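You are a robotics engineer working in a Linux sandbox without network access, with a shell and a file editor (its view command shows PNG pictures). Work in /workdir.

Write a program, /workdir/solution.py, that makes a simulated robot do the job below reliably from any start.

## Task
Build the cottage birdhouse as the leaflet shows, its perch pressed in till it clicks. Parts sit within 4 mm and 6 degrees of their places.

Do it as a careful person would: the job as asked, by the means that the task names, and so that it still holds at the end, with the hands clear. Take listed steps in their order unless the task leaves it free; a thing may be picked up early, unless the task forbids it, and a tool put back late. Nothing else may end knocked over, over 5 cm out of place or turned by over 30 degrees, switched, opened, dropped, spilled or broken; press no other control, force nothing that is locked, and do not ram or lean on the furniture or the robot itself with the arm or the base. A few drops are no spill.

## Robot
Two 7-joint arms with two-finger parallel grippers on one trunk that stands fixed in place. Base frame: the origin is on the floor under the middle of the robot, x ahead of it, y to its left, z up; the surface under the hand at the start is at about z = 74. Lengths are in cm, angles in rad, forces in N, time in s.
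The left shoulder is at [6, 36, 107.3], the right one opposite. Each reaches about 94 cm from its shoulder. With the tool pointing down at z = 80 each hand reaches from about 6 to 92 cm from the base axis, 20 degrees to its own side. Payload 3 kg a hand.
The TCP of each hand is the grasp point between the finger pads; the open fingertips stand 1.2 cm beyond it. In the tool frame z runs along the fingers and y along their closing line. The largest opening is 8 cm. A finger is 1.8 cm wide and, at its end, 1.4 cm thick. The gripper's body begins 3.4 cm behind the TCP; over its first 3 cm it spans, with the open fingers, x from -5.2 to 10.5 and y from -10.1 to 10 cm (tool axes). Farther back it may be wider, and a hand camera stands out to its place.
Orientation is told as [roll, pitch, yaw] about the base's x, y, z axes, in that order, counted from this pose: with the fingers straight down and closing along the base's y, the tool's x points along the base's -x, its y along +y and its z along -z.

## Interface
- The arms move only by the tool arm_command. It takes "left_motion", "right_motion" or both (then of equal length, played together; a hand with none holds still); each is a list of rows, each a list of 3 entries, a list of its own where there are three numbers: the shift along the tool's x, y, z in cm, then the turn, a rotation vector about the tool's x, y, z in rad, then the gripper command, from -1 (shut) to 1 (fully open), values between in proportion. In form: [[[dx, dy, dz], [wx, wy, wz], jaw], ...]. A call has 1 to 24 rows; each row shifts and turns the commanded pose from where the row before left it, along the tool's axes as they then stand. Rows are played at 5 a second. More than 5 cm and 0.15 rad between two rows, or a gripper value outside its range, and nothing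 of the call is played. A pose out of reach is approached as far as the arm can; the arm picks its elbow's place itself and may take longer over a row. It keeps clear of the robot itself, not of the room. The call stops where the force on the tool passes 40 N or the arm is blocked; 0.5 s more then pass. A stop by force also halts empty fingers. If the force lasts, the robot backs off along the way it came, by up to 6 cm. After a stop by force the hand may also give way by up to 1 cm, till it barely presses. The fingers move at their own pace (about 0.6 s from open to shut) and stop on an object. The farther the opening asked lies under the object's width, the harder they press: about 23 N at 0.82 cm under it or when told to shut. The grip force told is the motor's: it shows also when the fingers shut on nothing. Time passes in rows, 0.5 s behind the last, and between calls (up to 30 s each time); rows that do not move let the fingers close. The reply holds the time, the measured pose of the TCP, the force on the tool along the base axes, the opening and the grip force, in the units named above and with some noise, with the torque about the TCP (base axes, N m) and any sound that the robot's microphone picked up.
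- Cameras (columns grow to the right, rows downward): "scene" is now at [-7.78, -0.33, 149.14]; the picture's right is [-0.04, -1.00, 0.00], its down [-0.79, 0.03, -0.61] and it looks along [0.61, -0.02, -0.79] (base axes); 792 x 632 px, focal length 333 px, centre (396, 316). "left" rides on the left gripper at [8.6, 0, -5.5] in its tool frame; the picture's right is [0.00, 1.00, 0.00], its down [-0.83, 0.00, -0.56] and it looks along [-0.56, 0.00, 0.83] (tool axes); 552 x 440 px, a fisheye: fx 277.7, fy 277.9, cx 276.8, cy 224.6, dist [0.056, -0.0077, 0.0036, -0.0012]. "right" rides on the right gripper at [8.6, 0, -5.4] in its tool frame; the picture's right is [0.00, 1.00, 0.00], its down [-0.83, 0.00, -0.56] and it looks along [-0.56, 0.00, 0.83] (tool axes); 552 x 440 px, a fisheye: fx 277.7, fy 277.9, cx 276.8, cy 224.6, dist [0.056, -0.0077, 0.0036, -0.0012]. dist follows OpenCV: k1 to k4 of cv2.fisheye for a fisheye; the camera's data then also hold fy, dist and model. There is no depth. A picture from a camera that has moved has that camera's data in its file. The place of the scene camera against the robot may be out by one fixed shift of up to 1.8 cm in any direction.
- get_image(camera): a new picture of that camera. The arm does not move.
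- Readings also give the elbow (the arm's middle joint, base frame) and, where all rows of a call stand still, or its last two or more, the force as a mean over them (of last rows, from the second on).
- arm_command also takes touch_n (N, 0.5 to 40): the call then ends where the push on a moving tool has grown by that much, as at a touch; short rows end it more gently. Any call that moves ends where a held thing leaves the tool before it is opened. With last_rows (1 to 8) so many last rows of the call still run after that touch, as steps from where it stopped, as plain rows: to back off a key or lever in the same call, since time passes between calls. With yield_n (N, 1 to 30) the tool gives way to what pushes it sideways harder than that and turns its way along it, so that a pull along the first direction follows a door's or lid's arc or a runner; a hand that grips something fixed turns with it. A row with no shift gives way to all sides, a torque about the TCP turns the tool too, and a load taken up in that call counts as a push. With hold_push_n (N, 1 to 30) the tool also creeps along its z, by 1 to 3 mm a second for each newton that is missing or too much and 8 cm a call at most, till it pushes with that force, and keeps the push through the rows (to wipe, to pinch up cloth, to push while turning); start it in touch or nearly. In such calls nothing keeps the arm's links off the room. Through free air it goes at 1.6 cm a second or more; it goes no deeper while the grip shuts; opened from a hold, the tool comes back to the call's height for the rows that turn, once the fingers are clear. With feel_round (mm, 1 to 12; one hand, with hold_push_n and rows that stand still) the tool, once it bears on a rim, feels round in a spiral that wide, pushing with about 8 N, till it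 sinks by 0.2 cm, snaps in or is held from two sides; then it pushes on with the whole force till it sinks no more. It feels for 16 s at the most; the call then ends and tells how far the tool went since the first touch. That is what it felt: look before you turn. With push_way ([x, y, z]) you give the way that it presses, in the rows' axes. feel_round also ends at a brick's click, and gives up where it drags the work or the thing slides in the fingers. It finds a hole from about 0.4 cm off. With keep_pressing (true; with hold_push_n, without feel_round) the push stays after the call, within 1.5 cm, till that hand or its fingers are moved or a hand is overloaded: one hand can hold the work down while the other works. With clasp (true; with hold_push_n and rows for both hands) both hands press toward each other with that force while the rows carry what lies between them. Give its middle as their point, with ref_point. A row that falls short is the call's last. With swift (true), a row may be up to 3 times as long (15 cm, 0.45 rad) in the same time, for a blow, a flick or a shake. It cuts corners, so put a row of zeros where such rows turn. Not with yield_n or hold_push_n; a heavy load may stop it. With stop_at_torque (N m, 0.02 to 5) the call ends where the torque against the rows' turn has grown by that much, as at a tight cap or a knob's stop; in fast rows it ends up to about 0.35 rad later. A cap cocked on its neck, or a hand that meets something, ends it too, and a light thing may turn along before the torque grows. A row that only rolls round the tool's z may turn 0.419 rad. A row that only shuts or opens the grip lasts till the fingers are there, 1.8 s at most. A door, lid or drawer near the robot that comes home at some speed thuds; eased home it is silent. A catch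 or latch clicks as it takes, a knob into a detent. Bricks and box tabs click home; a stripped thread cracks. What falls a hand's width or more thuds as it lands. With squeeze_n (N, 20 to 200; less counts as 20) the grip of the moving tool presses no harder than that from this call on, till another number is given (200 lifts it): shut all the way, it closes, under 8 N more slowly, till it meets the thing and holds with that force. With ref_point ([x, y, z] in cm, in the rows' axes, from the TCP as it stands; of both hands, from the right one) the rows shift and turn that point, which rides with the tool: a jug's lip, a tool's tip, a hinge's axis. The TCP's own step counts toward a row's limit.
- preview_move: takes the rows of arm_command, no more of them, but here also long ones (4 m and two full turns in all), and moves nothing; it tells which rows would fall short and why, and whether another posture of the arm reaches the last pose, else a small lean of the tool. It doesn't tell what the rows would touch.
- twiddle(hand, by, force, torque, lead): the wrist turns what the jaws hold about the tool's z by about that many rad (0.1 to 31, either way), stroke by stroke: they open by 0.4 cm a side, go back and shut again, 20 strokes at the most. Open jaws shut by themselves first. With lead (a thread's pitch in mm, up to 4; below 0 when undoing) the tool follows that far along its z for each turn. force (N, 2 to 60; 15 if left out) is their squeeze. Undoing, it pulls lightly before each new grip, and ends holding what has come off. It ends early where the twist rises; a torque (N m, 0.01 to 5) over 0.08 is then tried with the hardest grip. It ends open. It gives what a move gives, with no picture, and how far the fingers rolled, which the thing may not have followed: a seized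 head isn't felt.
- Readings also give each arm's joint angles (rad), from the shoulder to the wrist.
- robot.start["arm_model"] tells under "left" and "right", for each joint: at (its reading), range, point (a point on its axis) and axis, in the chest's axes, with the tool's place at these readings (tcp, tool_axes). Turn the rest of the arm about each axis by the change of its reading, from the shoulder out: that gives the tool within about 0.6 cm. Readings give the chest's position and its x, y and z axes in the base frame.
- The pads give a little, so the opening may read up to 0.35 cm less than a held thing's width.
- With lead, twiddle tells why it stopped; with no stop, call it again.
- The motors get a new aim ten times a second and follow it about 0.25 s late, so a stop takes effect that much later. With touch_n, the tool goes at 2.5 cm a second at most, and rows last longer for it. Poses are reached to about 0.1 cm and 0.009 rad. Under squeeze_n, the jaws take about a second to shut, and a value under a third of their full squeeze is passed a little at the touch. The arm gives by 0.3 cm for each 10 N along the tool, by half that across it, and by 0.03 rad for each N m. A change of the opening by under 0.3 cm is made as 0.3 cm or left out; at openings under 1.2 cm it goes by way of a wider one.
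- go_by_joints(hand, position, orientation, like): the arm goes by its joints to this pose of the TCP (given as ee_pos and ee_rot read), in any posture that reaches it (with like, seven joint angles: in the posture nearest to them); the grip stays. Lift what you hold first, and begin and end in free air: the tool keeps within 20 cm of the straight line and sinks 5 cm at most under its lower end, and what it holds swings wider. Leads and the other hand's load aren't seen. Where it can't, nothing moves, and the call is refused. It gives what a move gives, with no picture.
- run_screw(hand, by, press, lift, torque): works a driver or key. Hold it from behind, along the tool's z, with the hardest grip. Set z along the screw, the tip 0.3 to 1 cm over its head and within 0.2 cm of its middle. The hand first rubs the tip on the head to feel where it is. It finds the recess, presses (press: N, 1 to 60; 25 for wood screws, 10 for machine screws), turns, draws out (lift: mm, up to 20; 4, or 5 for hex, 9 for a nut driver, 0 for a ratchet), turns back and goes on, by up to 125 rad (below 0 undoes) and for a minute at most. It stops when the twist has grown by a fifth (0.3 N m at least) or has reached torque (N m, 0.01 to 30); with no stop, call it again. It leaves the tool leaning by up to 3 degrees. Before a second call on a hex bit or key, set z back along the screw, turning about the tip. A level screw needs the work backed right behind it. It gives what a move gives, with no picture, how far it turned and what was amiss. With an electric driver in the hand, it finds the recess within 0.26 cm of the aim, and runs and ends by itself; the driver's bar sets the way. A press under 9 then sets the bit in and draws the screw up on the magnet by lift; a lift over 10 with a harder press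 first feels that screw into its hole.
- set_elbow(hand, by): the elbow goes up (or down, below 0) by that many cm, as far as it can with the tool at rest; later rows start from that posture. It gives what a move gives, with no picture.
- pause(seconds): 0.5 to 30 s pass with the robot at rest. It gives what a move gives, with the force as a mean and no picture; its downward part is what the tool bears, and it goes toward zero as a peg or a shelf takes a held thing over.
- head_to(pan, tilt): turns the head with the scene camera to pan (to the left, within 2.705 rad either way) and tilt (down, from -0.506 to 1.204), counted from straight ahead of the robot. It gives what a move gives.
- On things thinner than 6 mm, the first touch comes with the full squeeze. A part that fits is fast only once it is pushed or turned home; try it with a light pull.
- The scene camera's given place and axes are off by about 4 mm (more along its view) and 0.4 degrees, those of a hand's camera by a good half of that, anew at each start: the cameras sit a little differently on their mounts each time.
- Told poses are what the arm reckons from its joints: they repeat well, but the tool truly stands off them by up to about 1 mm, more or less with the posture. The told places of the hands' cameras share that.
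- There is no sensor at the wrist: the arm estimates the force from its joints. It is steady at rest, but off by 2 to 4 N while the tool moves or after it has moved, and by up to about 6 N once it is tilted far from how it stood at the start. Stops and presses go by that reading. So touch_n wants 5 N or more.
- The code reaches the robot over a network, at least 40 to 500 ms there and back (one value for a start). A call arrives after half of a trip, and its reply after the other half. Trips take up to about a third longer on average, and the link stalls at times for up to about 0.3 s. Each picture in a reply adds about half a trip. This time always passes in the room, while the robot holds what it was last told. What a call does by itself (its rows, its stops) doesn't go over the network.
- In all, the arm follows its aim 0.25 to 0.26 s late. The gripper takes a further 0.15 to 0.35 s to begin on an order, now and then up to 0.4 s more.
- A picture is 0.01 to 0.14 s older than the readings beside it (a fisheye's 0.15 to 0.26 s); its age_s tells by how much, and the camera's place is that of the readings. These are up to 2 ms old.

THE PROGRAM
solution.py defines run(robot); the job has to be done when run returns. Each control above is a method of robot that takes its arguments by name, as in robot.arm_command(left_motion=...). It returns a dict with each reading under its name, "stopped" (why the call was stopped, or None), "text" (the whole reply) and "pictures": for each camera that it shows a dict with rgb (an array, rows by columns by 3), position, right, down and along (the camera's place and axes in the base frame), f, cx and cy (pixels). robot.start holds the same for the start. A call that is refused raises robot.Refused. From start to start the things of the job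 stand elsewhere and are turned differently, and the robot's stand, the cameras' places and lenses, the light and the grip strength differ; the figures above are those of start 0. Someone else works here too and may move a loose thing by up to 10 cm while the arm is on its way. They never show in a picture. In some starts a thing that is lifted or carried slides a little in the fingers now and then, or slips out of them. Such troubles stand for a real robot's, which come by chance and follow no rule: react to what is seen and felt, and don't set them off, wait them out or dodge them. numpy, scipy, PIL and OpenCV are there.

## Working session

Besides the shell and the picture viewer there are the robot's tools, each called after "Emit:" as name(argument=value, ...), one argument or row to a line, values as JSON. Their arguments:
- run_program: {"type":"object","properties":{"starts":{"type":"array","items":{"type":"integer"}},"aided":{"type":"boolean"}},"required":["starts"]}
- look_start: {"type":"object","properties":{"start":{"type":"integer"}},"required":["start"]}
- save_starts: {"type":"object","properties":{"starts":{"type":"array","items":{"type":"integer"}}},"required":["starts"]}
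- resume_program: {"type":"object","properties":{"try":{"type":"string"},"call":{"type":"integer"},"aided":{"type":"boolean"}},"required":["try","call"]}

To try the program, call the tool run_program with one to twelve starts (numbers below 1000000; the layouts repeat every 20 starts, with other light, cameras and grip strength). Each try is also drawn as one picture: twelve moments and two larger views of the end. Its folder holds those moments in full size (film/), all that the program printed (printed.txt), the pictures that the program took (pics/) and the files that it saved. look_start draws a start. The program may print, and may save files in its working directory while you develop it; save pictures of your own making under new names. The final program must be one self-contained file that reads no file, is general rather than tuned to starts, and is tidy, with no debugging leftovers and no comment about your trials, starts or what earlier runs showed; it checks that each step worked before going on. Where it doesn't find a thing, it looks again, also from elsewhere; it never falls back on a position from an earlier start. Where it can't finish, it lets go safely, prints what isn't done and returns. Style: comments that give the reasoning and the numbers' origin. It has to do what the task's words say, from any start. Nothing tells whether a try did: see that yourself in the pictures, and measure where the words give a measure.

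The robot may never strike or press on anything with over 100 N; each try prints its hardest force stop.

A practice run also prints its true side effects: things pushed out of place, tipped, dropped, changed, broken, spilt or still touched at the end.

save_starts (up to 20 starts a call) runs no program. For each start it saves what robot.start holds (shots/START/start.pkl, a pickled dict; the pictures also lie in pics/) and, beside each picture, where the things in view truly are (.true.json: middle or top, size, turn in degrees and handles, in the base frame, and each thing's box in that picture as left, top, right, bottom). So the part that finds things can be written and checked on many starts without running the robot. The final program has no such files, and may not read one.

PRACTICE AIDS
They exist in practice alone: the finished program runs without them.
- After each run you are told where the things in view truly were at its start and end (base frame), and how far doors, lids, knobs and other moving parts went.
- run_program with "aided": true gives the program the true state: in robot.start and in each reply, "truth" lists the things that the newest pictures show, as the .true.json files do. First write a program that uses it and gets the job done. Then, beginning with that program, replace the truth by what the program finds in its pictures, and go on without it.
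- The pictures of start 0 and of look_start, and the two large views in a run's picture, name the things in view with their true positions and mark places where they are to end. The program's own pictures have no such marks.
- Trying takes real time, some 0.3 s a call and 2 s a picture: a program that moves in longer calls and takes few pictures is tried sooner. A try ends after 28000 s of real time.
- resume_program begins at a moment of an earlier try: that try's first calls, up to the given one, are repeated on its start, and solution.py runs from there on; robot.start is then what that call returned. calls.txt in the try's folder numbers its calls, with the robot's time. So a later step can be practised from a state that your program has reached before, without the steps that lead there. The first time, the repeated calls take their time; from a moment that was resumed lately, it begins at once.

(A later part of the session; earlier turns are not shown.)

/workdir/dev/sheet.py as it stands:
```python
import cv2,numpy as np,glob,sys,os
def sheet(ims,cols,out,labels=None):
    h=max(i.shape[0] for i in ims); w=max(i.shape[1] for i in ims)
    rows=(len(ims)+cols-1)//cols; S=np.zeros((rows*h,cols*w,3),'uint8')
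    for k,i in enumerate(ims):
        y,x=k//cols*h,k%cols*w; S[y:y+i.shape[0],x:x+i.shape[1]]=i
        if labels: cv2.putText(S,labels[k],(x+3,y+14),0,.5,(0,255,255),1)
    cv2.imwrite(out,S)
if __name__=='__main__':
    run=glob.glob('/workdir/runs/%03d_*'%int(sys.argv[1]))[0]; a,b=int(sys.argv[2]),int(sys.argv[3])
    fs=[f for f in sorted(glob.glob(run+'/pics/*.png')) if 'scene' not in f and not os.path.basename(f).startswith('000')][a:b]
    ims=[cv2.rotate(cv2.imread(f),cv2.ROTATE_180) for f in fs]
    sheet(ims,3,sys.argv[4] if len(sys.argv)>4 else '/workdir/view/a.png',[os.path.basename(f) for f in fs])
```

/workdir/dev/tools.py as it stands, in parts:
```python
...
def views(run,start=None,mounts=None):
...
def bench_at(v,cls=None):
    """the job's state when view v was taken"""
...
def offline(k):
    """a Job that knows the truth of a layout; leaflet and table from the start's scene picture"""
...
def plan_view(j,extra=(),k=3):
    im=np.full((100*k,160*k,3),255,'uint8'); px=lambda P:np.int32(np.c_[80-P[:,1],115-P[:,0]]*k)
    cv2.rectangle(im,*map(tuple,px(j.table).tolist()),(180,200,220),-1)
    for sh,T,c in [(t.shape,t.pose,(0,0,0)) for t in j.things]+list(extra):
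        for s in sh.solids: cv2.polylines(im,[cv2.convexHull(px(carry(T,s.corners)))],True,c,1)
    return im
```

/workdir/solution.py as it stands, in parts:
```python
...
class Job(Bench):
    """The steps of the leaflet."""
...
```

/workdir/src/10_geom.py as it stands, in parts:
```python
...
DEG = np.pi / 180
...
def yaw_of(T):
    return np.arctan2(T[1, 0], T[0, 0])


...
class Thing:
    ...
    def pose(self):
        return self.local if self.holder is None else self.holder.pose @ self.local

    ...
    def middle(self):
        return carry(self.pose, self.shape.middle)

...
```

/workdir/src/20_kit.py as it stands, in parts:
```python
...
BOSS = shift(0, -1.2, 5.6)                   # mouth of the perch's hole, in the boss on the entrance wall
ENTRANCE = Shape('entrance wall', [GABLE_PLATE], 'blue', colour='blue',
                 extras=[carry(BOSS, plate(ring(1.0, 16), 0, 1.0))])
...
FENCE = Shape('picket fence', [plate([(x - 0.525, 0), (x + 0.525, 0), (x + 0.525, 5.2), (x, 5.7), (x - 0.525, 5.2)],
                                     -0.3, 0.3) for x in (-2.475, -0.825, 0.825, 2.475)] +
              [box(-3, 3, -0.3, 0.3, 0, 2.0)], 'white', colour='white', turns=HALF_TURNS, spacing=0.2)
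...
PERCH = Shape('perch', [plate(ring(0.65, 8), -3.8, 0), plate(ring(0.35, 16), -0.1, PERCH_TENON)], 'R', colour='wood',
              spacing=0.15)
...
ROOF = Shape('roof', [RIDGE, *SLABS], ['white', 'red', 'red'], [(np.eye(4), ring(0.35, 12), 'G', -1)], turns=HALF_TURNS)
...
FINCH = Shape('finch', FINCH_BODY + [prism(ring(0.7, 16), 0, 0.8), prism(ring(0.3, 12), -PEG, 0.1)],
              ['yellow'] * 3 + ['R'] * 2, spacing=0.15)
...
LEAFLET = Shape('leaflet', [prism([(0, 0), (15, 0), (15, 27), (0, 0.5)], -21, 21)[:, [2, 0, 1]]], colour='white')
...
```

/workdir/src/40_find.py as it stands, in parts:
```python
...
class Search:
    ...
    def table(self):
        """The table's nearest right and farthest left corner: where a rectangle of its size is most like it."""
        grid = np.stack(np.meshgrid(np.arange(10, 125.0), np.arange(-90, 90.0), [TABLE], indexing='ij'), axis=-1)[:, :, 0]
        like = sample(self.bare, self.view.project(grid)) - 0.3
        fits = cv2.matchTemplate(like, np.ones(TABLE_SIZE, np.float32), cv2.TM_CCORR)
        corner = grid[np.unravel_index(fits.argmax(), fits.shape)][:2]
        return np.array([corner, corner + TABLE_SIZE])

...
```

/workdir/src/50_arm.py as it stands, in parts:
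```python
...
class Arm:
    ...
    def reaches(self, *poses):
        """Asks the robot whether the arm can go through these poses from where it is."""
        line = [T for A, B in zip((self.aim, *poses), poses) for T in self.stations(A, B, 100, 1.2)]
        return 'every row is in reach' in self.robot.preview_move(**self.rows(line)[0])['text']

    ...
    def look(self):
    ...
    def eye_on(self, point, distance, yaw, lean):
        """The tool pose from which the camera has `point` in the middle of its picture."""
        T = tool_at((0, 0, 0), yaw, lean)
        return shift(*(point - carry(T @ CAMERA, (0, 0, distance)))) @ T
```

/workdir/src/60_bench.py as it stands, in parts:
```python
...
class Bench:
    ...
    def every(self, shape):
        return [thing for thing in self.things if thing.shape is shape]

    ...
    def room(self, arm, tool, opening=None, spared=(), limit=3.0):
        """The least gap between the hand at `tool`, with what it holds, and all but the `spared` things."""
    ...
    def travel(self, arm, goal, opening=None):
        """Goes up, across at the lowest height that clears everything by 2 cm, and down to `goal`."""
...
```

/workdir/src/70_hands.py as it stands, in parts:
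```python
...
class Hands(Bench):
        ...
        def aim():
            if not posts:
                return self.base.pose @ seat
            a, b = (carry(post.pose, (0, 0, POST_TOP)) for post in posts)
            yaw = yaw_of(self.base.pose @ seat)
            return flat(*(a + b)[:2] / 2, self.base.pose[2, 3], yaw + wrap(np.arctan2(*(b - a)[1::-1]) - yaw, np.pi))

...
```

```bash
cd /workdir && cat dev/hook.py dev/mk.py dev/e4.py dev/log.sh dev/tools.py build.sh; ls runs view
```

```text
# ---- development hook: records every view, saves the state after each step, resumes
import pickle as _pk, base64 as _b64, traceback as _tb, time as _time
_LOG = []
_SHAPES = {s.name: s for s in globals().values() if isinstance(s, Shape)}
_JOB = []
def _state(job):
    ix = lambda h: None if h is None else h.side if isinstance(h, Arm) else job.things.index(h)
    extra = {k: v for k, v in job.__dict__.items() if k not in ('robot', 'things', 'left', 'right', 'arms', 'base') and not callable(v)}
    return dict(things=[(t.name, t.local.copy(), ix(t.holder)) for t in job.things], extra=extra, seats=[t.seat for t in job.things],
                arms=[dict(aim=a.aim.copy(), jaw=a.jaw, calibrated=a.calibrated, mount=a.mount, load=ix(a.load)) for a in job.arms])
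def _restore(job, st):
    job.things = [Thing(_SHAPES[n], T) for n, T, _ in st['things']]
    ob = lambda h: None if h is None else getattr(job, h) if isinstance(h, str) else job.things[h]
    for t, (_, _, h) in zip(job.things, st['things']): t.holder = ob(h)
    for t, T in zip(job.things, st.get('seats', ())): t.seat = T
    for a, d in zip(job.arms, st['arms']): a.__dict__.update(d, load=ob(d['load']))
    job.__dict__.update(st['extra']); job.base = (job.every(BASE) or [None])[0]
class _Robot:
    def __init__(s, r): s.r, s.n, s.start, s.last = r, 0, r.start, r.start
    def __getattr__(s, k):
        def f(**a):
            s.n += 1; s.last = getattr(s.r, k)(**a)
            if k == 'get_image': s.image = s.last
            t = s.last.get('text', '')
            if s.last.get('stopped') or 'sound' in t.lower() or 'heard' in t.lower():
                dbg('call', s.n, k, 'stopped:', s.last.get('stopped'), '|', [l[:150] for l in t.split('\n') if ('sound' in l.lower() or 'heard' in l.lower()) and 'truth' not in l])
            return s.last
        return f
_look0 = Arm.look
def _look(self):
    v = _look0(self); r = self.robot.image
    v.n = len(_LOG); v.truth = r.get('truth')
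    _LOG.append(dict(side=self.side, pic={k: x for k, x in r['pictures'][self.side].items() if k != 'rgb'}, opening=self.opening, mount=self.mount,
                     aim=self.aim, pose=self.pose, call=self.robot.n, state=_state(_JOB[0]) if _JOB else None))
    return v
Arm.look = _look
def _save(): _pk.dump(_LOG, open('views.pkl', 'wb'))
np.set_printoptions(precision=3, suppress=True, linewidth=160)
_FROM, _TO, _STATE, _CALL0 = None, None, None, 0
def _dev_run(robot):
    robot = _Robot(robot)
    robot.n = _CALL0
    job = Job(robot); _JOB.append(job); states = {}
    if _STATE: _restore(job, _pk.loads(_b64.b64decode(_STATE)))
    steps = job.steps(); names = [n for n, _ in steps]
    ix = lambda k: [i for i, n in enumerate(names) if k in n][0]; lo = ix(_FROM) if _FROM else 0; hi = ix(_TO) + 1 if _TO else len(names)
    def wrap_step(name, action):
        def f():
            print('==', name, 'call', robot.n, 'clock', job.left.reply['clock'], job.right.reply['clock'], 'cpu', round(_time.process_time()))
            if name not in states and robot.n:
                job.left.reply = job.right.reply = robot.pause(seconds=0.5)
                states[name] = dict(call=robot.n, state=_state(job)); _pk.dump(states, open('states.pkl', 'wb'))
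            action()
        return name, f
    try:
        steps = [wrap_step(*s) for s in steps[lo:hi]]
        if hi < len(names): steps.append(wrap_step(names[hi], lambda: None))
        if hasattr(job, 'work'): job.work(steps)
        else:
            for _, f in steps: f()
    except Exception:
        print(_tb.format_exc()[-1200:])
    finally: _save()
def run(robot): _dev_run(robot)
# mk.py [-f STEP RUNDIR] [-t STEP] [extra files]: dev build; with -f prints the call to resume from
import sys,pickle,base64,subprocess,glob
a=sys.argv[1:]; out=''
if '-f' in a:
    k=a.index('-f'); step,run=a[k+1:k+3]; del a[k:k+3]
    d=glob.glob('/workdir/runs/%s*'%run)[0]; s=[v for k,v in pickle.load(open(d+'/states.pkl','rb')).items() if step in k][0]
    out+=f'_FROM={step!r}; _CALL0={s["call"]}; _STATE={base64.b64encode(pickle.dumps(s["state"]))!r}\n'
    print('resume',d.split('/')[-1],'call',s['call'],[l for l in open(d+'/calls.txt') if l.startswith('%d '%s['call'])])
if '-t' in a:
    k=a.index('-t'); out+=f'_TO={a[k+1]!r}\n'; del a[k:k+2]
open('/workdir/dev/_cfg.py','w').write(out)
subprocess.run(['/workdir/build.sh','dev/_cfg.py',*a])
def _survey(self):
    R=self.right; self.travel(self.left,self.left.lookout)
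    def shot(p,d,yaw,lean):
        for e in (0,3,6):
            T=R.eye_on(np.array(p),d+e,yaw*DEG,lean*DEG)
            if self.room(R,T)>1.2 and R.reaches(T):
                self.travel(R,T); v=R.look(); print('shot',v.n,p,d+e,yaw,lean); return
        print('skip',p,yaw,lean)
    b=(self.every(ENTRANCE)[0].pose@BOSS)[:3,3].round(1)
    for a in ((13,0,-45),(13,35,-35),(13,-30,-35),(14,0,-10),(15,80,-20)): shot(b,*a)
    for sh,vs in ((PERCH,((14,0,25),(14,90,10),(14,0,-10))),(FINCH,((14,0,30),(14,90,0),(14,170,0),(14,-60,0),(14,20,-10))),(FENCE,((14,0,-25),(14,60,-10),(14,0,25))),(ROOF,((22,-19,-45),(20,-19,-15),(24,70,0),(24,0,30)))):
        for a in vs: shot(self.every(sh)[0].middle.round(1),*a)
Job.fit_perch=_survey
#!/bin/bash
# log.sh RUNPREFIX FROMSTEP [N]: compact log
f=$(ls -d /workdir/runs/$1*|head -1)/printed.txt
awk "/^== $2/{p=1} p" $f | grep -v "changed by as much" | sed 's/corner post/post/g; s/ wall//g; s/rack of the //; s/^   \. //; s/0\.\([0-9]\)/.\1/g; s/  */ /g' | cut -c1-${4:-170} | head -${3:-60}
import sys,glob,pickle,json,os,time
sys.path.insert(0,'/workdir/dev')
from geo import load,rect
from sheet import sheet
for _f in sorted(glob.glob('/workdir/src/*.py')): exec(compile(open(_f).read(),_f,'exec'))
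np.set_printoptions(precision=3,suppress=True,linewidth=160)
def draw(sightings,poses=None,k=3,pad=25,gain=1.2,rot=True):
    s0=sightings[0]; uv=np.vstack([s.uv for s in sightings])
    h,w=s0.view.rgb.shape[:2]
    if len(uv)==0: uv=np.array([[0,0],[w,h]])
    x0,y0=np.maximum(uv.min(0)-pad,0).astype(int); x1,y1=np.minimum(uv.max(0)+pad,[w,h]).astype(int)
    if k>20: k=k/max(x1-x0,y1-y0)
    im=np.clip(s0.view.rgb[y0:y1,x0:x1,::-1]*gain,0,255).astype('uint8'); im=cv2.resize(im,None,fx=k,fy=k,interpolation=cv2.INTER_CUBIC)
    for i,s in enumerate(sightings):
        p=s.uv if poses is None else s.view.pixels(carry(poses[i],s.points))
        if not hasattr(s,'seen'): continue
        m=((p-s.seen)*s.normal).sum(1)
        for q,f,e in zip(p,s.found,m):
            c=(0,255,0) if f and abs(e)<.5 else (0,200,255) if f and abs(e)<1 else (0,0,255)
            cv2.circle(im,tuple(np.round(((q-[x0,y0]+.5)*k-.5)*16).astype(int)),16,c,-1,cv2.LINE_AA,4)
    return cv2.rotate(im,cv2.ROTATE_180) if rot and s0.view.dist is not None else im
def rundir(run,start=None): return glob.glob('/workdir/runs/%03d_start%s'%(run,'*' if start is None else start))[0]
def views(run,start=None,mounts=None):
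    d=rundir(run,start); L=pickle.load(open(d+'/views.pkl','rb'))
    fs=[f for f in glob.glob(d+'/pics/*.png') if 'scene' not in f and not os.path.basename(f).startswith('000')]
    fs.sort(key=lambda f:int(os.path.basename(f).split('_')[0])); fs=fs[len(fs)-len(L):] if len(fs)>len(L) else fs
    out=[]
    for l,f in zip(L,fs):
        v=View(dict(l['pic'],rgb=cv2.imread(f)[:,:,::-1])); m=l['mount'] if mounts is None else mounts[l['side']]
        v.tool=v.pose@inv(CAMERA); v.tool[:3,3]=l['pose'][:3,3]; v.pose=v.tool@CAMERA@(np.eye(4) if m is None else m); v.screens=[(fingers(round(l['opening'],1)),v.tool),(PALM,v.tool)]
        v.log=l; v.file=f; v.side=l['side']; v.n=len(out); out.append(v)
    return out
def truth(start):
    t=json.load(open(f'/workdir/shots/{start%20}/pics/000_scene.true.json'))['things']; o={}
    for x in t:
        n=x['name'].split()[-1] if 'wall' not in x['name'] else x['name'].split()[0]; c=x['centre']; F=lambda z:flat(c[0],c[1],z,x['yaw']*DEG)
        T={'base':F(76.2),'plug':F(74),'cake':F(74),'post':F(76.1),'window':F(74.8),'gable':F(74.8),'entrance':F(74.8)@shift(0,.45,0),'fence':F(74.6),'roof':F(84),
           'finch':F(74.9)@turn(X,90*DEG)@shift(.1,0,-1.4),'perch':F(74.6)@shift(0,1.5,0)}[n]
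        o.setdefault(n,[]).append(T)
    return o
def ortho(v,T,xr,yr,ppc=20,gain=1.3,tick=1):
    xs=np.arange(xr[0],xr[1],1/ppc); ys=np.arange(yr[1],yr[0],-1/ppc); XX,YY=np.meshgrid(xs,ys)
    uv=v.project(carry(T,np.stack([XX,YY,0*XX],-1))).astype('float32')
    im=np.clip(cv2.remap(v.rgb[:,:,::-1].copy(),uv[...,0],uv[...,1],cv2.INTER_CUBIC)*gain,0,255).astype('uint8')
    if tick:
        for x in np.arange(np.ceil(xr[0]/tick)*tick,xr[1],tick):
            u=int(round((x-xr[0])*ppc)); cv2.putText(im,'%g'%x,(u+1,10),0,.35,(0,255,255),1)
            for y in np.arange(np.ceil(yr[0]/tick)*tick,yr[1],tick): cv2.drawMarker(im,(u,int(round((yr[1]-y)*ppc))),(255,255,0),cv2.MARKER_CROSS,3)
        for y in np.arange(np.ceil(yr[0]/tick)*tick,yr[1],tick): cv2.putText(im,'%g'%y,(0,int(round((yr[1]-y)*ppc))-1),0,.35,(0,255,255),1)
    return im

_SHAPES={s.name:s for s in list(globals().values()) if isinstance(s,Shape)}
class FakeArm:
    def __init__(s,side,pose): s.side,s.pose,s.aim=side,pose,pose
def bench_at(v,cls=None):
    """the job's state when view v was taken"""
    st=v.log['state']; b=(cls or Job).__new__(cls or Job)
    b.arms=b.left,b.right=[FakeArm(sd,v.tool if sd==v.side else d['aim']) for sd,d in zip(('left','right'),st['arms'])]
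    b.things=[Thing(_SHAPES[n],T) for n,T,_ in st['things']]
    ob=lambda h: None if h is None else getattr(b,h) if isinstance(h,str) else b.things[h]
    for t,(_,_,h) in zip(b.things,st['things']): t.holder=ob(h)
    for t,T in zip(b.things,st.get('seats',())): t.seat=T
    for a,d in zip(b.arms,st['arms']): a.load=ob(d['load']); a.look=lambda:v
    b.__dict__.update(st['extra']); b.base=(b.every(BASE) or [None])[0]; v.arm=getattr(b,v.side)
    return b
def last(only=None,**k):
    S,P,_,_=_DBG['align']; i=[j for j in range(len(S)) if only is None or j in only]
    return draw([S[j] for j in i],[P[j] for j in i],**k)
def oldviews(run,mounts,w={'left':(0.006,-.005,-.036),'right':(-.189,-.135,.043)},opening=8.0):
    out=[]
    for f in sorted(glob.glob(rundir(run)+'/pics/*.png')):
        n=os.path.basename(f)[:-4]; side=n.split('_')[1]
        if side=='scene' or n.startswith('000'): continue
        v=View(load(run,n)); v.tool=shift(*-np.array(w[side]))@v.pose@inv(CAMERA); v.pose=v.tool@CAMERA@mounts[side]
        v.screens=[(fingers(opening),v.tool),(PALM,v.tool)]; v.side=side; v.n=n; out.append(v)
    return out
def faces(shape,pose,vs,screens=(),spread=(.2,.2,.02,.002,.002,.03),reaches=(8,5,3,3),dist=32,show=True,sig=.15):
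    """multi-view pose fit, then an offset for each face; returns pose, views used"""
    vs=[v for v in vs if np.linalg.norm(v.pose[:3,3]-carry(pose,shape.middle))<dist and v.shows(v.project(carry(pose,shape.middle)),40)]
    F=shift(*carry(pose,shape.middle)); mv=lambda x:F@step(x)@inv(F)@pose
    x,su=align([(v,shape,v.screens+list(screens)) for v in vs],lambda x:[inv(v.pose)@mv(x) for v in vs],spread,reaches)
    S,P,_,_=_DBG['align']; print(shape.name,[v.n for v in vs],x,su.round(2))
    keys={}; rows=[]
    for i,(s,T) in enumerate(zip(S,P)):
        if not len(s.points): continue
        m=s.misses(T); base=s.view.pixels(carry(T,s.points))
        for j,k in enumerate(s.k):
            if not s.found[j]: continue
            n1,n2,p=shape.face1[k],shape.face2[k],shape.points[k]; D=np.linalg.pinv(np.array([n1,n2])); r={}
            for n,d,second in ((n1,D[:,0],0),(n2,D[:,1],1)):
                key=(*(n.round(2)+0.),round(n@p,2))
                if shape.mark[k] and second and np.abs(n).max()<.999: key=('ring',round(shape.mark[k]))
                elif 1e-3<abs(n[np.abs(n).argsort()[1]]) and len(shape.solids[0].normals)>12: key=('round',round(n@p,2))
                r[keys.setdefault(key,len(keys))]=(s.view.pixels(carry(T,p+.01*d))-base[j])@s.normal[j]/.01
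            rows.append((r,m[j],s.weight[j],s.sign[j]))
    A=np.zeros((len(rows),len(keys)+1)); b=np.array([r[1] for r in rows]); w0=np.array([r[2] for r in rows])
    for i,r in enumerate(rows):
        for k,v in r[0].items(): A[i,k]=v
        A[i,-1]=r[3]
    d=np.zeros(A.shape[1]); pri=np.diag(np.r_[np.full(len(keys),sig**-2.),.1**-2])
    for sc in (3,2,1,.7,.7):
        w=w0/(1+((b+A@d)/sc)**2)**2; H=A.T@(w[:,None]*A)+pri; d=np.linalg.solve(H,-A.T@(w*b))
    sd=np.sqrt(np.diag(np.linalg.inv(H)))
    if show: print('  ',*[f'{tuple(float(q) if not isinstance(q,str) else q for q in k)}:{d[i]:+.2f}' for k,i in sorted(keys.items(),key=lambda t:str(t[0])) if sd[i]<.03],'bias %.2f'%d[-1])
    return mv(x),S,P
DBG=_DBG
if os.path.exists('/workdir/view/a.png'): os.remove('/workdir/view/a.png')
class OffRobot:
    def __init__(s,k): s.start=pickle.load(open(f'/workdir/shots/{k%20}/start.pkl','rb'))
def offline(k):
    """a Job that knows the truth of a layout; leaflet and table from the start's scene picture"""
    r=OffRobot(k); j=Job(r); t=truth(k)
    for a in j.arms: a.aim=a.lookout; a.reaches=lambda *p:True
    ref={BASE:t['base'][0],ROOF:t['roof'][0],WALL_RACK:t['window'][1]@shift(0,3,-.8),POST_RACK:t['post'][1]@shift(0,2.9,-2.1),FENCE_RACK:t['fence'][0]@shift(0,2.6,-.6),CAKE:t['cake'][0],FINCH:t['finch'][0],PLUG:t['plug'][0],PERCH:t['perch'][0]}
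    for sh,T in ref.items():
        th=Thing(sh,T); j.things+=[th]+[Thing(p,U,th) for p,U in sh.stock]
    j.base=j.things[0]; f=f'/workdir/dev/cache_leaf{k%20}.pkl'
    if not os.path.exists(f):
        sc=View(r.start['pictures']['scene']); j.set_head_right.__func__
        x,su=align([(sc,BASE,[])],lambda x:[inv(shift(*x)@sc.pose)@j.base.pose],[1,1,1],(10,8,5,3,2)); sc.pose=shift(*x)@sc.pose
        j.table=Search(sc).table(); pickle.dump((j.table,j.seek(LEAFLET,[sc],j.things)),open(f,'wb'))
    j.table,L=pickle.load(open(f,'rb'))
    if L is not None: j.things.append(Thing(LEAFLET,L))
    return j
def plan_view(j,extra=(),k=3):
    im=np.full((100*k,160*k,3),255,'uint8'); px=lambda P:np.int32(np.c_[80-P[:,1],115-P[:,0]]*k)
    cv2.rectangle(im,*map(tuple,px(j.table).tolist()),(180,200,220),-1)
    for sh,T,c in [(t.shape,t.pose,(0,0,0)) for t in j.things]+list(extra):
        for s in sh.solids: cv2.polylines(im,[cv2.convexHull(px(carry(T,s.corners)))],True,c,1)
    return im
#!/bin/bash
# build.sh            -> clean solution.py;  build.sh FILE... -> solution.py with dev hook and extra files
cd /workdir; if [ $# -eq 0 ]; then cat src/*.py | grep -v '#dbg' > solution.py; else cat src/*.py dev/hook.py "$@" > solution.py; fi
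python3 -m py_compile solution.py && echo built; date
runs:
002_start6
003_start2
004_start2
005_start6
006_start6
007_start6
008_start6
009_start6
010_start6
011_start20
011_start21
011_start22
011_start24
011_start27
011_start29
011_start31
011_start34
011_start37
011_start38
012_start6
013_start6
014_start6
015_start6

view:
a.png
all0.png
all1.png
b.png
```

View /workdir/start0/pics/000_scene.png

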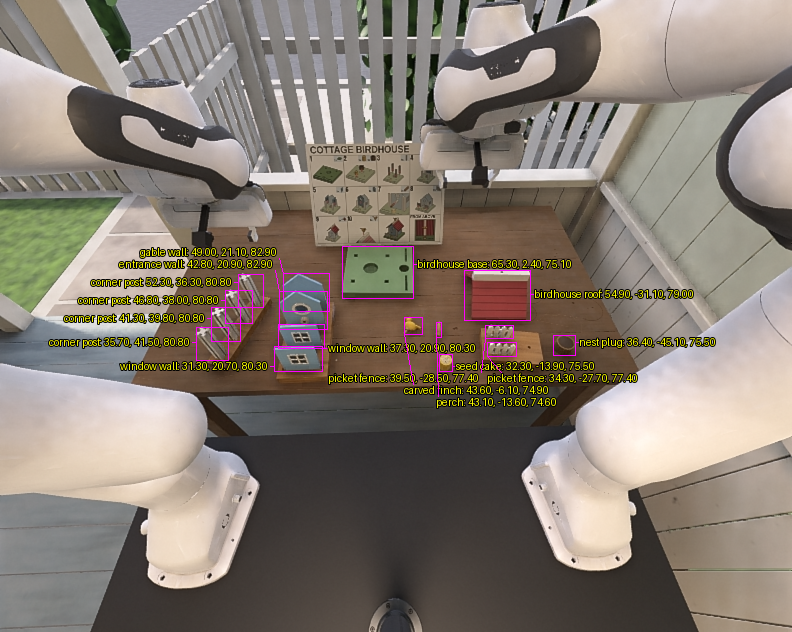

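```bash
cd /workdir && cat > dev/e4.py <<'E'
_fit0=Job.fit
def _survey(self,task):
    if task.shape is not PERCH: return _fit0(self,task)
    R=self.right; self.travel(self.left,self.left.lookout)
    def shot(p,d,yaw,lean):
        for e in (0,3,6):
            T=R.eye_on(np.array(p),d+e,yaw*DEG,lean*DEG)
            if self.room(R,T)>1.2 and R.reaches(T):
                self.travel(R,T); v=R.look(); print('shot',v.n,p,d+e,yaw,lean); return
        print('skip',p,yaw,lean)
    b=(self.every(ENTRANCE)[0].pose@BOSS)[:3,3].round(1)
    for a in ((13,0,-45),(13,35,-35),(13,-30,-35),(14,0,-10),(15,80,-20)): shot(b,*a)
    for sh,vs in ((PERCH,((14,0,25),(14,90,10),(14,0,-10))),(FINCH,((14,0,30),(14,90,0),(14,170,0),(14,-60,0),(14,20,-10))),(FENCE,((14,0,-25),(14,60,-10),(14,0,25))),(ROOF,((22,-19,-45),(20,-19,-15),(24,70,0),(24,0,30)))):
        for a in vs: shot(self.every(sh)[0].middle.round(1),*a)
Job.fit=_survey
E
python3 dev/mk.py -t perch dev/e4.py
```

```text
built
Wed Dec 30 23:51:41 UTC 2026
```

Emit:
run_program(
  starts=[40,43],
  aided=true,
)

```text
start 40: the program ran to its end; ended at 29 s after 17 calls; force stops 0; side effects: none; picture: runs/016_start40/film.png
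truly, at the start (base frame, cm): birdhouse base middle [65.3, 2.4, 75.1], turned -2.0 degrees; nest plug middle [36.4, -45.1, 75.5], turned 44.0 degrees; seed cake middle [32.3, -13.9, 75.5], turned -149.0 degrees; corner post middle [35.7, 41.5, 80.8], turned -107.0 degrees; corner post middle [41.3, 39.8, 80.8], turned -107.0 degrees; corner post middle [46.8, 38.0, 80.8], turned -107.0 degrees; corner post middle [52.3, 36.3, 80.8], turned -107.0 degrees; window wall middle [31.3, 20.7, 80.3], turned -89.0 degrees; window wall middle [37.3, 20.9, 80.3], turned -89.0 degrees; entrance wall middle [42.8, 20.9, 82.9], turned -89.0 degrees; gable wall middle [49.0, 21.1, 82.9], turned -89.0 degrees; picket fence middle [34.3, -27.7, 77.4], turned -98.0 degrees; picket fence middle [39.5, -28.5, 77.4], turned -98.0 degrees; birdhouse roof middle [54.9, -31.1, 79.0], turned 178.0 degrees; carved finch middle [43.6, -6.1, 74.9], turned 55.0 degrees; perch middle [43.1, -13.6, 74.6], turned -100.0 degrees
truly, at the end (base frame, cm): birdhouse base middle [65.3, 2.4, 75.1], turned -2.0 degrees; nest plug middle [36.4, -45.1, 75.5], turned 44.0 degrees; seed cake middle [32.3, -13.9, 75.5], turned -149.0 degrees; corner post middle [35.7, 41.5, 80.8], turned -107.0 degrees; corner post middle [41.3, 39.8, 80.8], turned -107.0 degrees; corner post middle [46.8, 38.0, 80.8], turned -107.0 degrees; corner post middle [52.3, 36.3, 80.8], turned -107.0 degrees; window wall middle [31.3, 20.7, 80.3], turned -89.0 degrees; window wall middle [37.3, 20.9, 80.3], turned -89.0 degrees; entrance wall middle [42.8, 20.9, 82.9], turned -89.0 degrees; gable wall middle [49.0, 21.1, 82.9], turned -89.0 degrees; picket fence middle [34.3, -27.7, 77.4], turned -98.0 degrees; picket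 fence middle [39.5, -28.5, 77.4], turned -98.0 degrees; birdhouse roof middle [54.9, -31.1, 79.0], turned 178.0 degrees; carved finch middle [43.6, -6.1, 74.9], turned 55.0 degrees; perch middle [43.1, -13.6, 74.6], turned -100.0 degrees
== survey call 0 clock 0.0 0.0 cpu 1
== base call 9 clock 8.9 10.1 cpu 10
Traceback (most recent call last):
  File "solution.py", line 1454, in _dev_run
    for _, f in steps: f()
                       ~^^
  File "solution.py", line 1447, in f
    action()
    ~~~~~~^^
  File "solution.py", line 1326, in place_base
    self.calibrate(self.right)
    ~~~~~~~~~~~~~~^^^^^^^^^^^^
  File "solution.py", line 1031, in calibrate
    self.travel(arm, T)
    ~~~~~~~~~~~^^^^^^^^
  File "solution.py", line 1071, in travel
    arm.go(B)
    ~~~~~~^^^
  File "solution.py", line 845, in go
    raise Trouble(f'the {self.side} hand fell {distance:.1f} cm and {angle:.2f} rad short: {stopped}')
<run_path>.Trouble: the right hand fell 1.1 cm and 0.03 rad short: None

start 43: the program ran to its end; ended at 65 s after 46 calls; force stops 0; side effects: none; picture: runs/016_start43/film.png
truly, at the start (base frame, cm): birdhouse base middle [61.3, -14.0, 75.1], turned 91.0 degrees; nest plug middle [52.1, -34.3, 75.5], turned -153.0 degrees; seed cake middle [54.2, -54.2, 75.5], turned 38.0 degrees; corner post middle [46.3, 34.1, 80.8], turned -107.0 degrees; corner post middle [51.9, 32.4, 80.8], turned -107.0 degrees; corner post middle [57.4, 30.7, 80.8], turned -107.0 degrees; corner post middle [63.0, 29.0, 80.8], turned -107.0 degrees; window wall middle [46.9, 15.5, 80.3], turned -104.0 degrees; window wall middle [52.8, 14.0, 80.3], turned -104.0 degrees; entrance wall middle [58.1, 12.7, 82.9], turned -104.0 degrees; gable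 wall middle [64.1, 11.2, 82.9], turned -104.0 degrees; picket fence middle [38.0, -33.7, 77.4], turned -89.0 degrees; picket fence middle [43.2, -33.7, 77.4], turned -89.0 degrees; birdhouse roof middle [69.2, -41.6, 79.0], turned -162.0 degrees; carved finch middle [43.9, -3.1, 74.9], turned -100.0 degrees; perch middle [39.7, -13.0, 74.6], turned -79.0 degrees
truly, at the end (base frame, cm): birdhouse base middle [61.3, -14.0, 75.1], turned 91.0 degrees; nest plug middle [52.1, -34.3, 75.5], turned -153.0 degrees; seed cake middle [54.2, -54.2, 75.5], turned 38.0 degrees; corner post middle [46.3, 34.1, 80.8], turned -107.0 degrees; corner post middle [51.9, 32.4, 80.8], turned -107.0 degrees; corner post middle [57.4, 30.7, 80.8], turned -107.0 degrees; corner post middle [63.0, 29.0, 80.8], turned -107.0 degrees; window wall middle [46.9, 15.5, 80.3], turned -104.0 degrees; window wall middle [52.8, 14.0, 80.3], turned -104.0 degrees; entrance wall middle [58.1, 12.7, 82.9], turned -104.0 degrees; gable wall middle [64.1, 11.2, 82.9], turned -104.0 degrees; picket fence middle [38.0, -33.7, 77.4], turned -89.0 degrees; picket fence middle [43.2, -33.7, 77.4], turned -89.0 degrees; birdhouse roof middle [69.2, -41.6, 79.0], turned -162.0 degrees; carved finch middle [43.9, -3.1, 74.9], turned -100.0 degrees; perch middle [39.7, -13.0, 74.6], turned -79.0 degrees
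== survey call 0 clock 0.0 0.0 cpu 1
== base call 9 clock 8.2 9.5 cpu 10
   . fit 2 | base 1.00 -0.36 -0.31 -0.07 r 0 2 4
   . calib right [-0.083 -0.092  0.043  0.001 -0.    -0.001 -0.113 -0.034 -0.122 -0.004  0.001  0.001] [1. 1. 1. 1. 1. 1. 1.]
Traceback (most recent call last):
  File "solution.py", line 1454, in _dev_run
    for _, f in steps: f()
                       ~^^
  File "solution.py", line 1447, in f
    action()
    ~~~~~~^^
  File "solution.py", line 1327, in place_base
    site, blocking = self.choose_site()
                     ~~~~~~~~~~~~~~~~^^
  File "solution.py", line 1307, in choose_site
    raise Trouble('there is no room for the house')
<run_path>.Trouble: there is no room for the house
```

```bash
cd /workdir && cat > /tmp/a.py <<'E'
exec(open('dev/tools.py').read())
vs=views(16,43); v=vs[-1]; b=bench_at(v)
for t in b.things:
    if t.holder is None: print(t.name,t.middle.round(1),round(yaw_of(t.pose)/DEG))
j=offline(3)
print()
for t in j.things:
    if t.holder is None: print(t.name,t.middle.round(1),round(yaw_of(t.pose)/DEG))
print(b.table,j.table)
print([a.aim[:3,3] for a in b.arms])
cv2.imwrite('view/a.png',np.hstack([plan_view(b),plan_view(j)]))
E
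python3 /tmp/a.py; tail -5 runs/016_start40/calls.txt
```

```text
base [ 61.5 -13.6  75.1] 91
roof [ 68.9 -41.5  79. ] -161
rack of the walls [55.9 13.6 75.1] -104
rack of the posts [54.8 31.8 75.1] 73
rack of the fences [ 40.5 -36.6  75.1] -89
leaflet [ 25.  -81.5  87.5] -77
seed cake [ 54.6 -54.   75.5] 13
finch [44.3 -2.8 74.9] -100
nest plug [ 51.9 -34.2  75.5] -11
perch [ 39.8 -12.8  74.6] 100

base [ 61.3 -14.   75.1] 91
roof [ 69.2 -41.6  79. ] -162
rack of the walls [55.7 13.3 75.1] -104
rack of the posts [54.7 31.6 75.1] -107
rack of the fences [ 40.7 -36.6  75.1] -89
seed cake [ 54.2 -54.2  75.5] 38
finch [43.9 -2.8 74.9] -100
nest plug [ 52.1 -34.3  75.5] -153
perch [ 39.7 -13.   74.6] -79
leaflet [ 90.7 -10.   87.5] -90
[[ 32. -72.]
 [104.  54.]] [[ 32. -73.]
 [104.  53.]]
[array([ 49.002,  40.004, 110.   ]), array([ 57.13, -13.54,  89.73])]
13 25.5 s arm_command
14 26.5 s pause
15 26.6 s get_image
16 26.7 s preview_move
17 28.6 s arm_command
```

```bash
cd /workdir && cat > /tmp/a.py <<'E'
exec(open('dev/tools.py').read())
for k in range(20):
    j=offline(k); L=j.every(LEAFLET)
    print(k,j.table.ravel(),'base',j.base.pose[:2,3].round(),'leaf',L and (L[0].pose[:2,3].round(),round(yaw_of(L[0].pose)/DEG)), L and round(j.table[1,0]-L[0].pose[0,3]))
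E
python3 /tmp/a.py; ls runs/016_start43/pics
```

```text
0 [ 27. -62.  99.  64.] base [65.  2.] leaf (array([78.,  2.]), -90) 21
1 [ 26. -73.  98.  53.] base [53. -8.] leaf (array([ 75., -20.]), -89) 23
2 [ 22. -68.  94.  58.] base [51. -6.] leaf (array([66.,  2.]), -93) 28
3 [ 32. -73. 104.  53.] base [ 61. -14.] leaf (array([ 83., -10.]), -90) 21
4 [ 32. -57. 104.  69.] base [65. -4.] leaf (array([82.,  2.]), -89) 22
5 [ 37. -68. 109.  58.] base [65. -8.] leaf (array([ 87., -18.]), -90) 22
6 [ 36. -58. 108.  68.] base [58.  9.] leaf (array([87.,  4.]), -93) 21
7 [ 41. -63. 113.  63.] base [67.  5.] leaf (array([83.,  3.]), -109) 30
8 [ 32. -67. 104.  59.] base [60. -5.] leaf (array([82., -2.]), -86) 22
9 [ 36. -68. 108.  58.] base [66. -8.] leaf (array([82.,  4.]), -89) 26
10 [ 32. -68. 104.  58.] base [66. -2.] leaf (array([83., -4.]), -87) 21
11 [ 27. -72.  99.  54.] base [58. -8.] leaf (array([73., -2.]), -93) 26
12 [ 36. -57. 108.  69.] base [59.  6.] leaf (array([78., 13.]), -79) 30
13 [ 36. -67. 108.  59.] base [72. -7.] leaf (array([88., -5.]), -90) 20
14 [ 36. -72. 108.  54.] base [68. -7.] leaf (array([85., -3.]), -86) 23
15 [ 36. -58. 108.  68.] base [70.  6.] leaf (array([86.,  3.]), -89) 22
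16 [ 36. -62. 108.  64.] base [57.  2.] leaf (array([ 83., -14.]), -93) 25
17 [ 32. -72. 104.  54.] base [ 64. -24.] leaf (array([ 81., -19.]), -95) 23
18 [ 27. -58.  99.  68.] base [51.  8.] leaf (array([72., -5.]), -85) 27
19 [ 36. -68. 108.  58.] base [64. -2.] leaf (array([81., -4.]), -93) 27
000_left.json
000_left.png
000_right.json
000_right.png
000_scene.json
000_scene.png
006_scene.json
006_scene.png
008_left.json
008_left.png
010_right.json
010_right.png
018_right.json
018_right.png
024_right.json
024_right.png
030_right.json
030_right.png
034_right.json
034_right.png
040_right.json
040_right.png
048_right.json
048_right.png
055_right.json
055_right.png
```

```bash
cd /workdir && cat > /tmp/a.py <<'E'
exec(open('dev/tools.py').read())
ims=[cv2.imread('runs/016_start43/pics/006_scene.png')[40:420,100:700]]
for s in (22,27,31): ims.append(cv2.imread(f'runs/011_start{s}/pics/018_scene.png')[40:420,100:700])
cv2.imwrite('view/a.png',np.vstack([np.hstack(ims[:2]),np.hstack(ims[2:])]))
E
python3 /tmp/a.py
```

```text
(no output)
```

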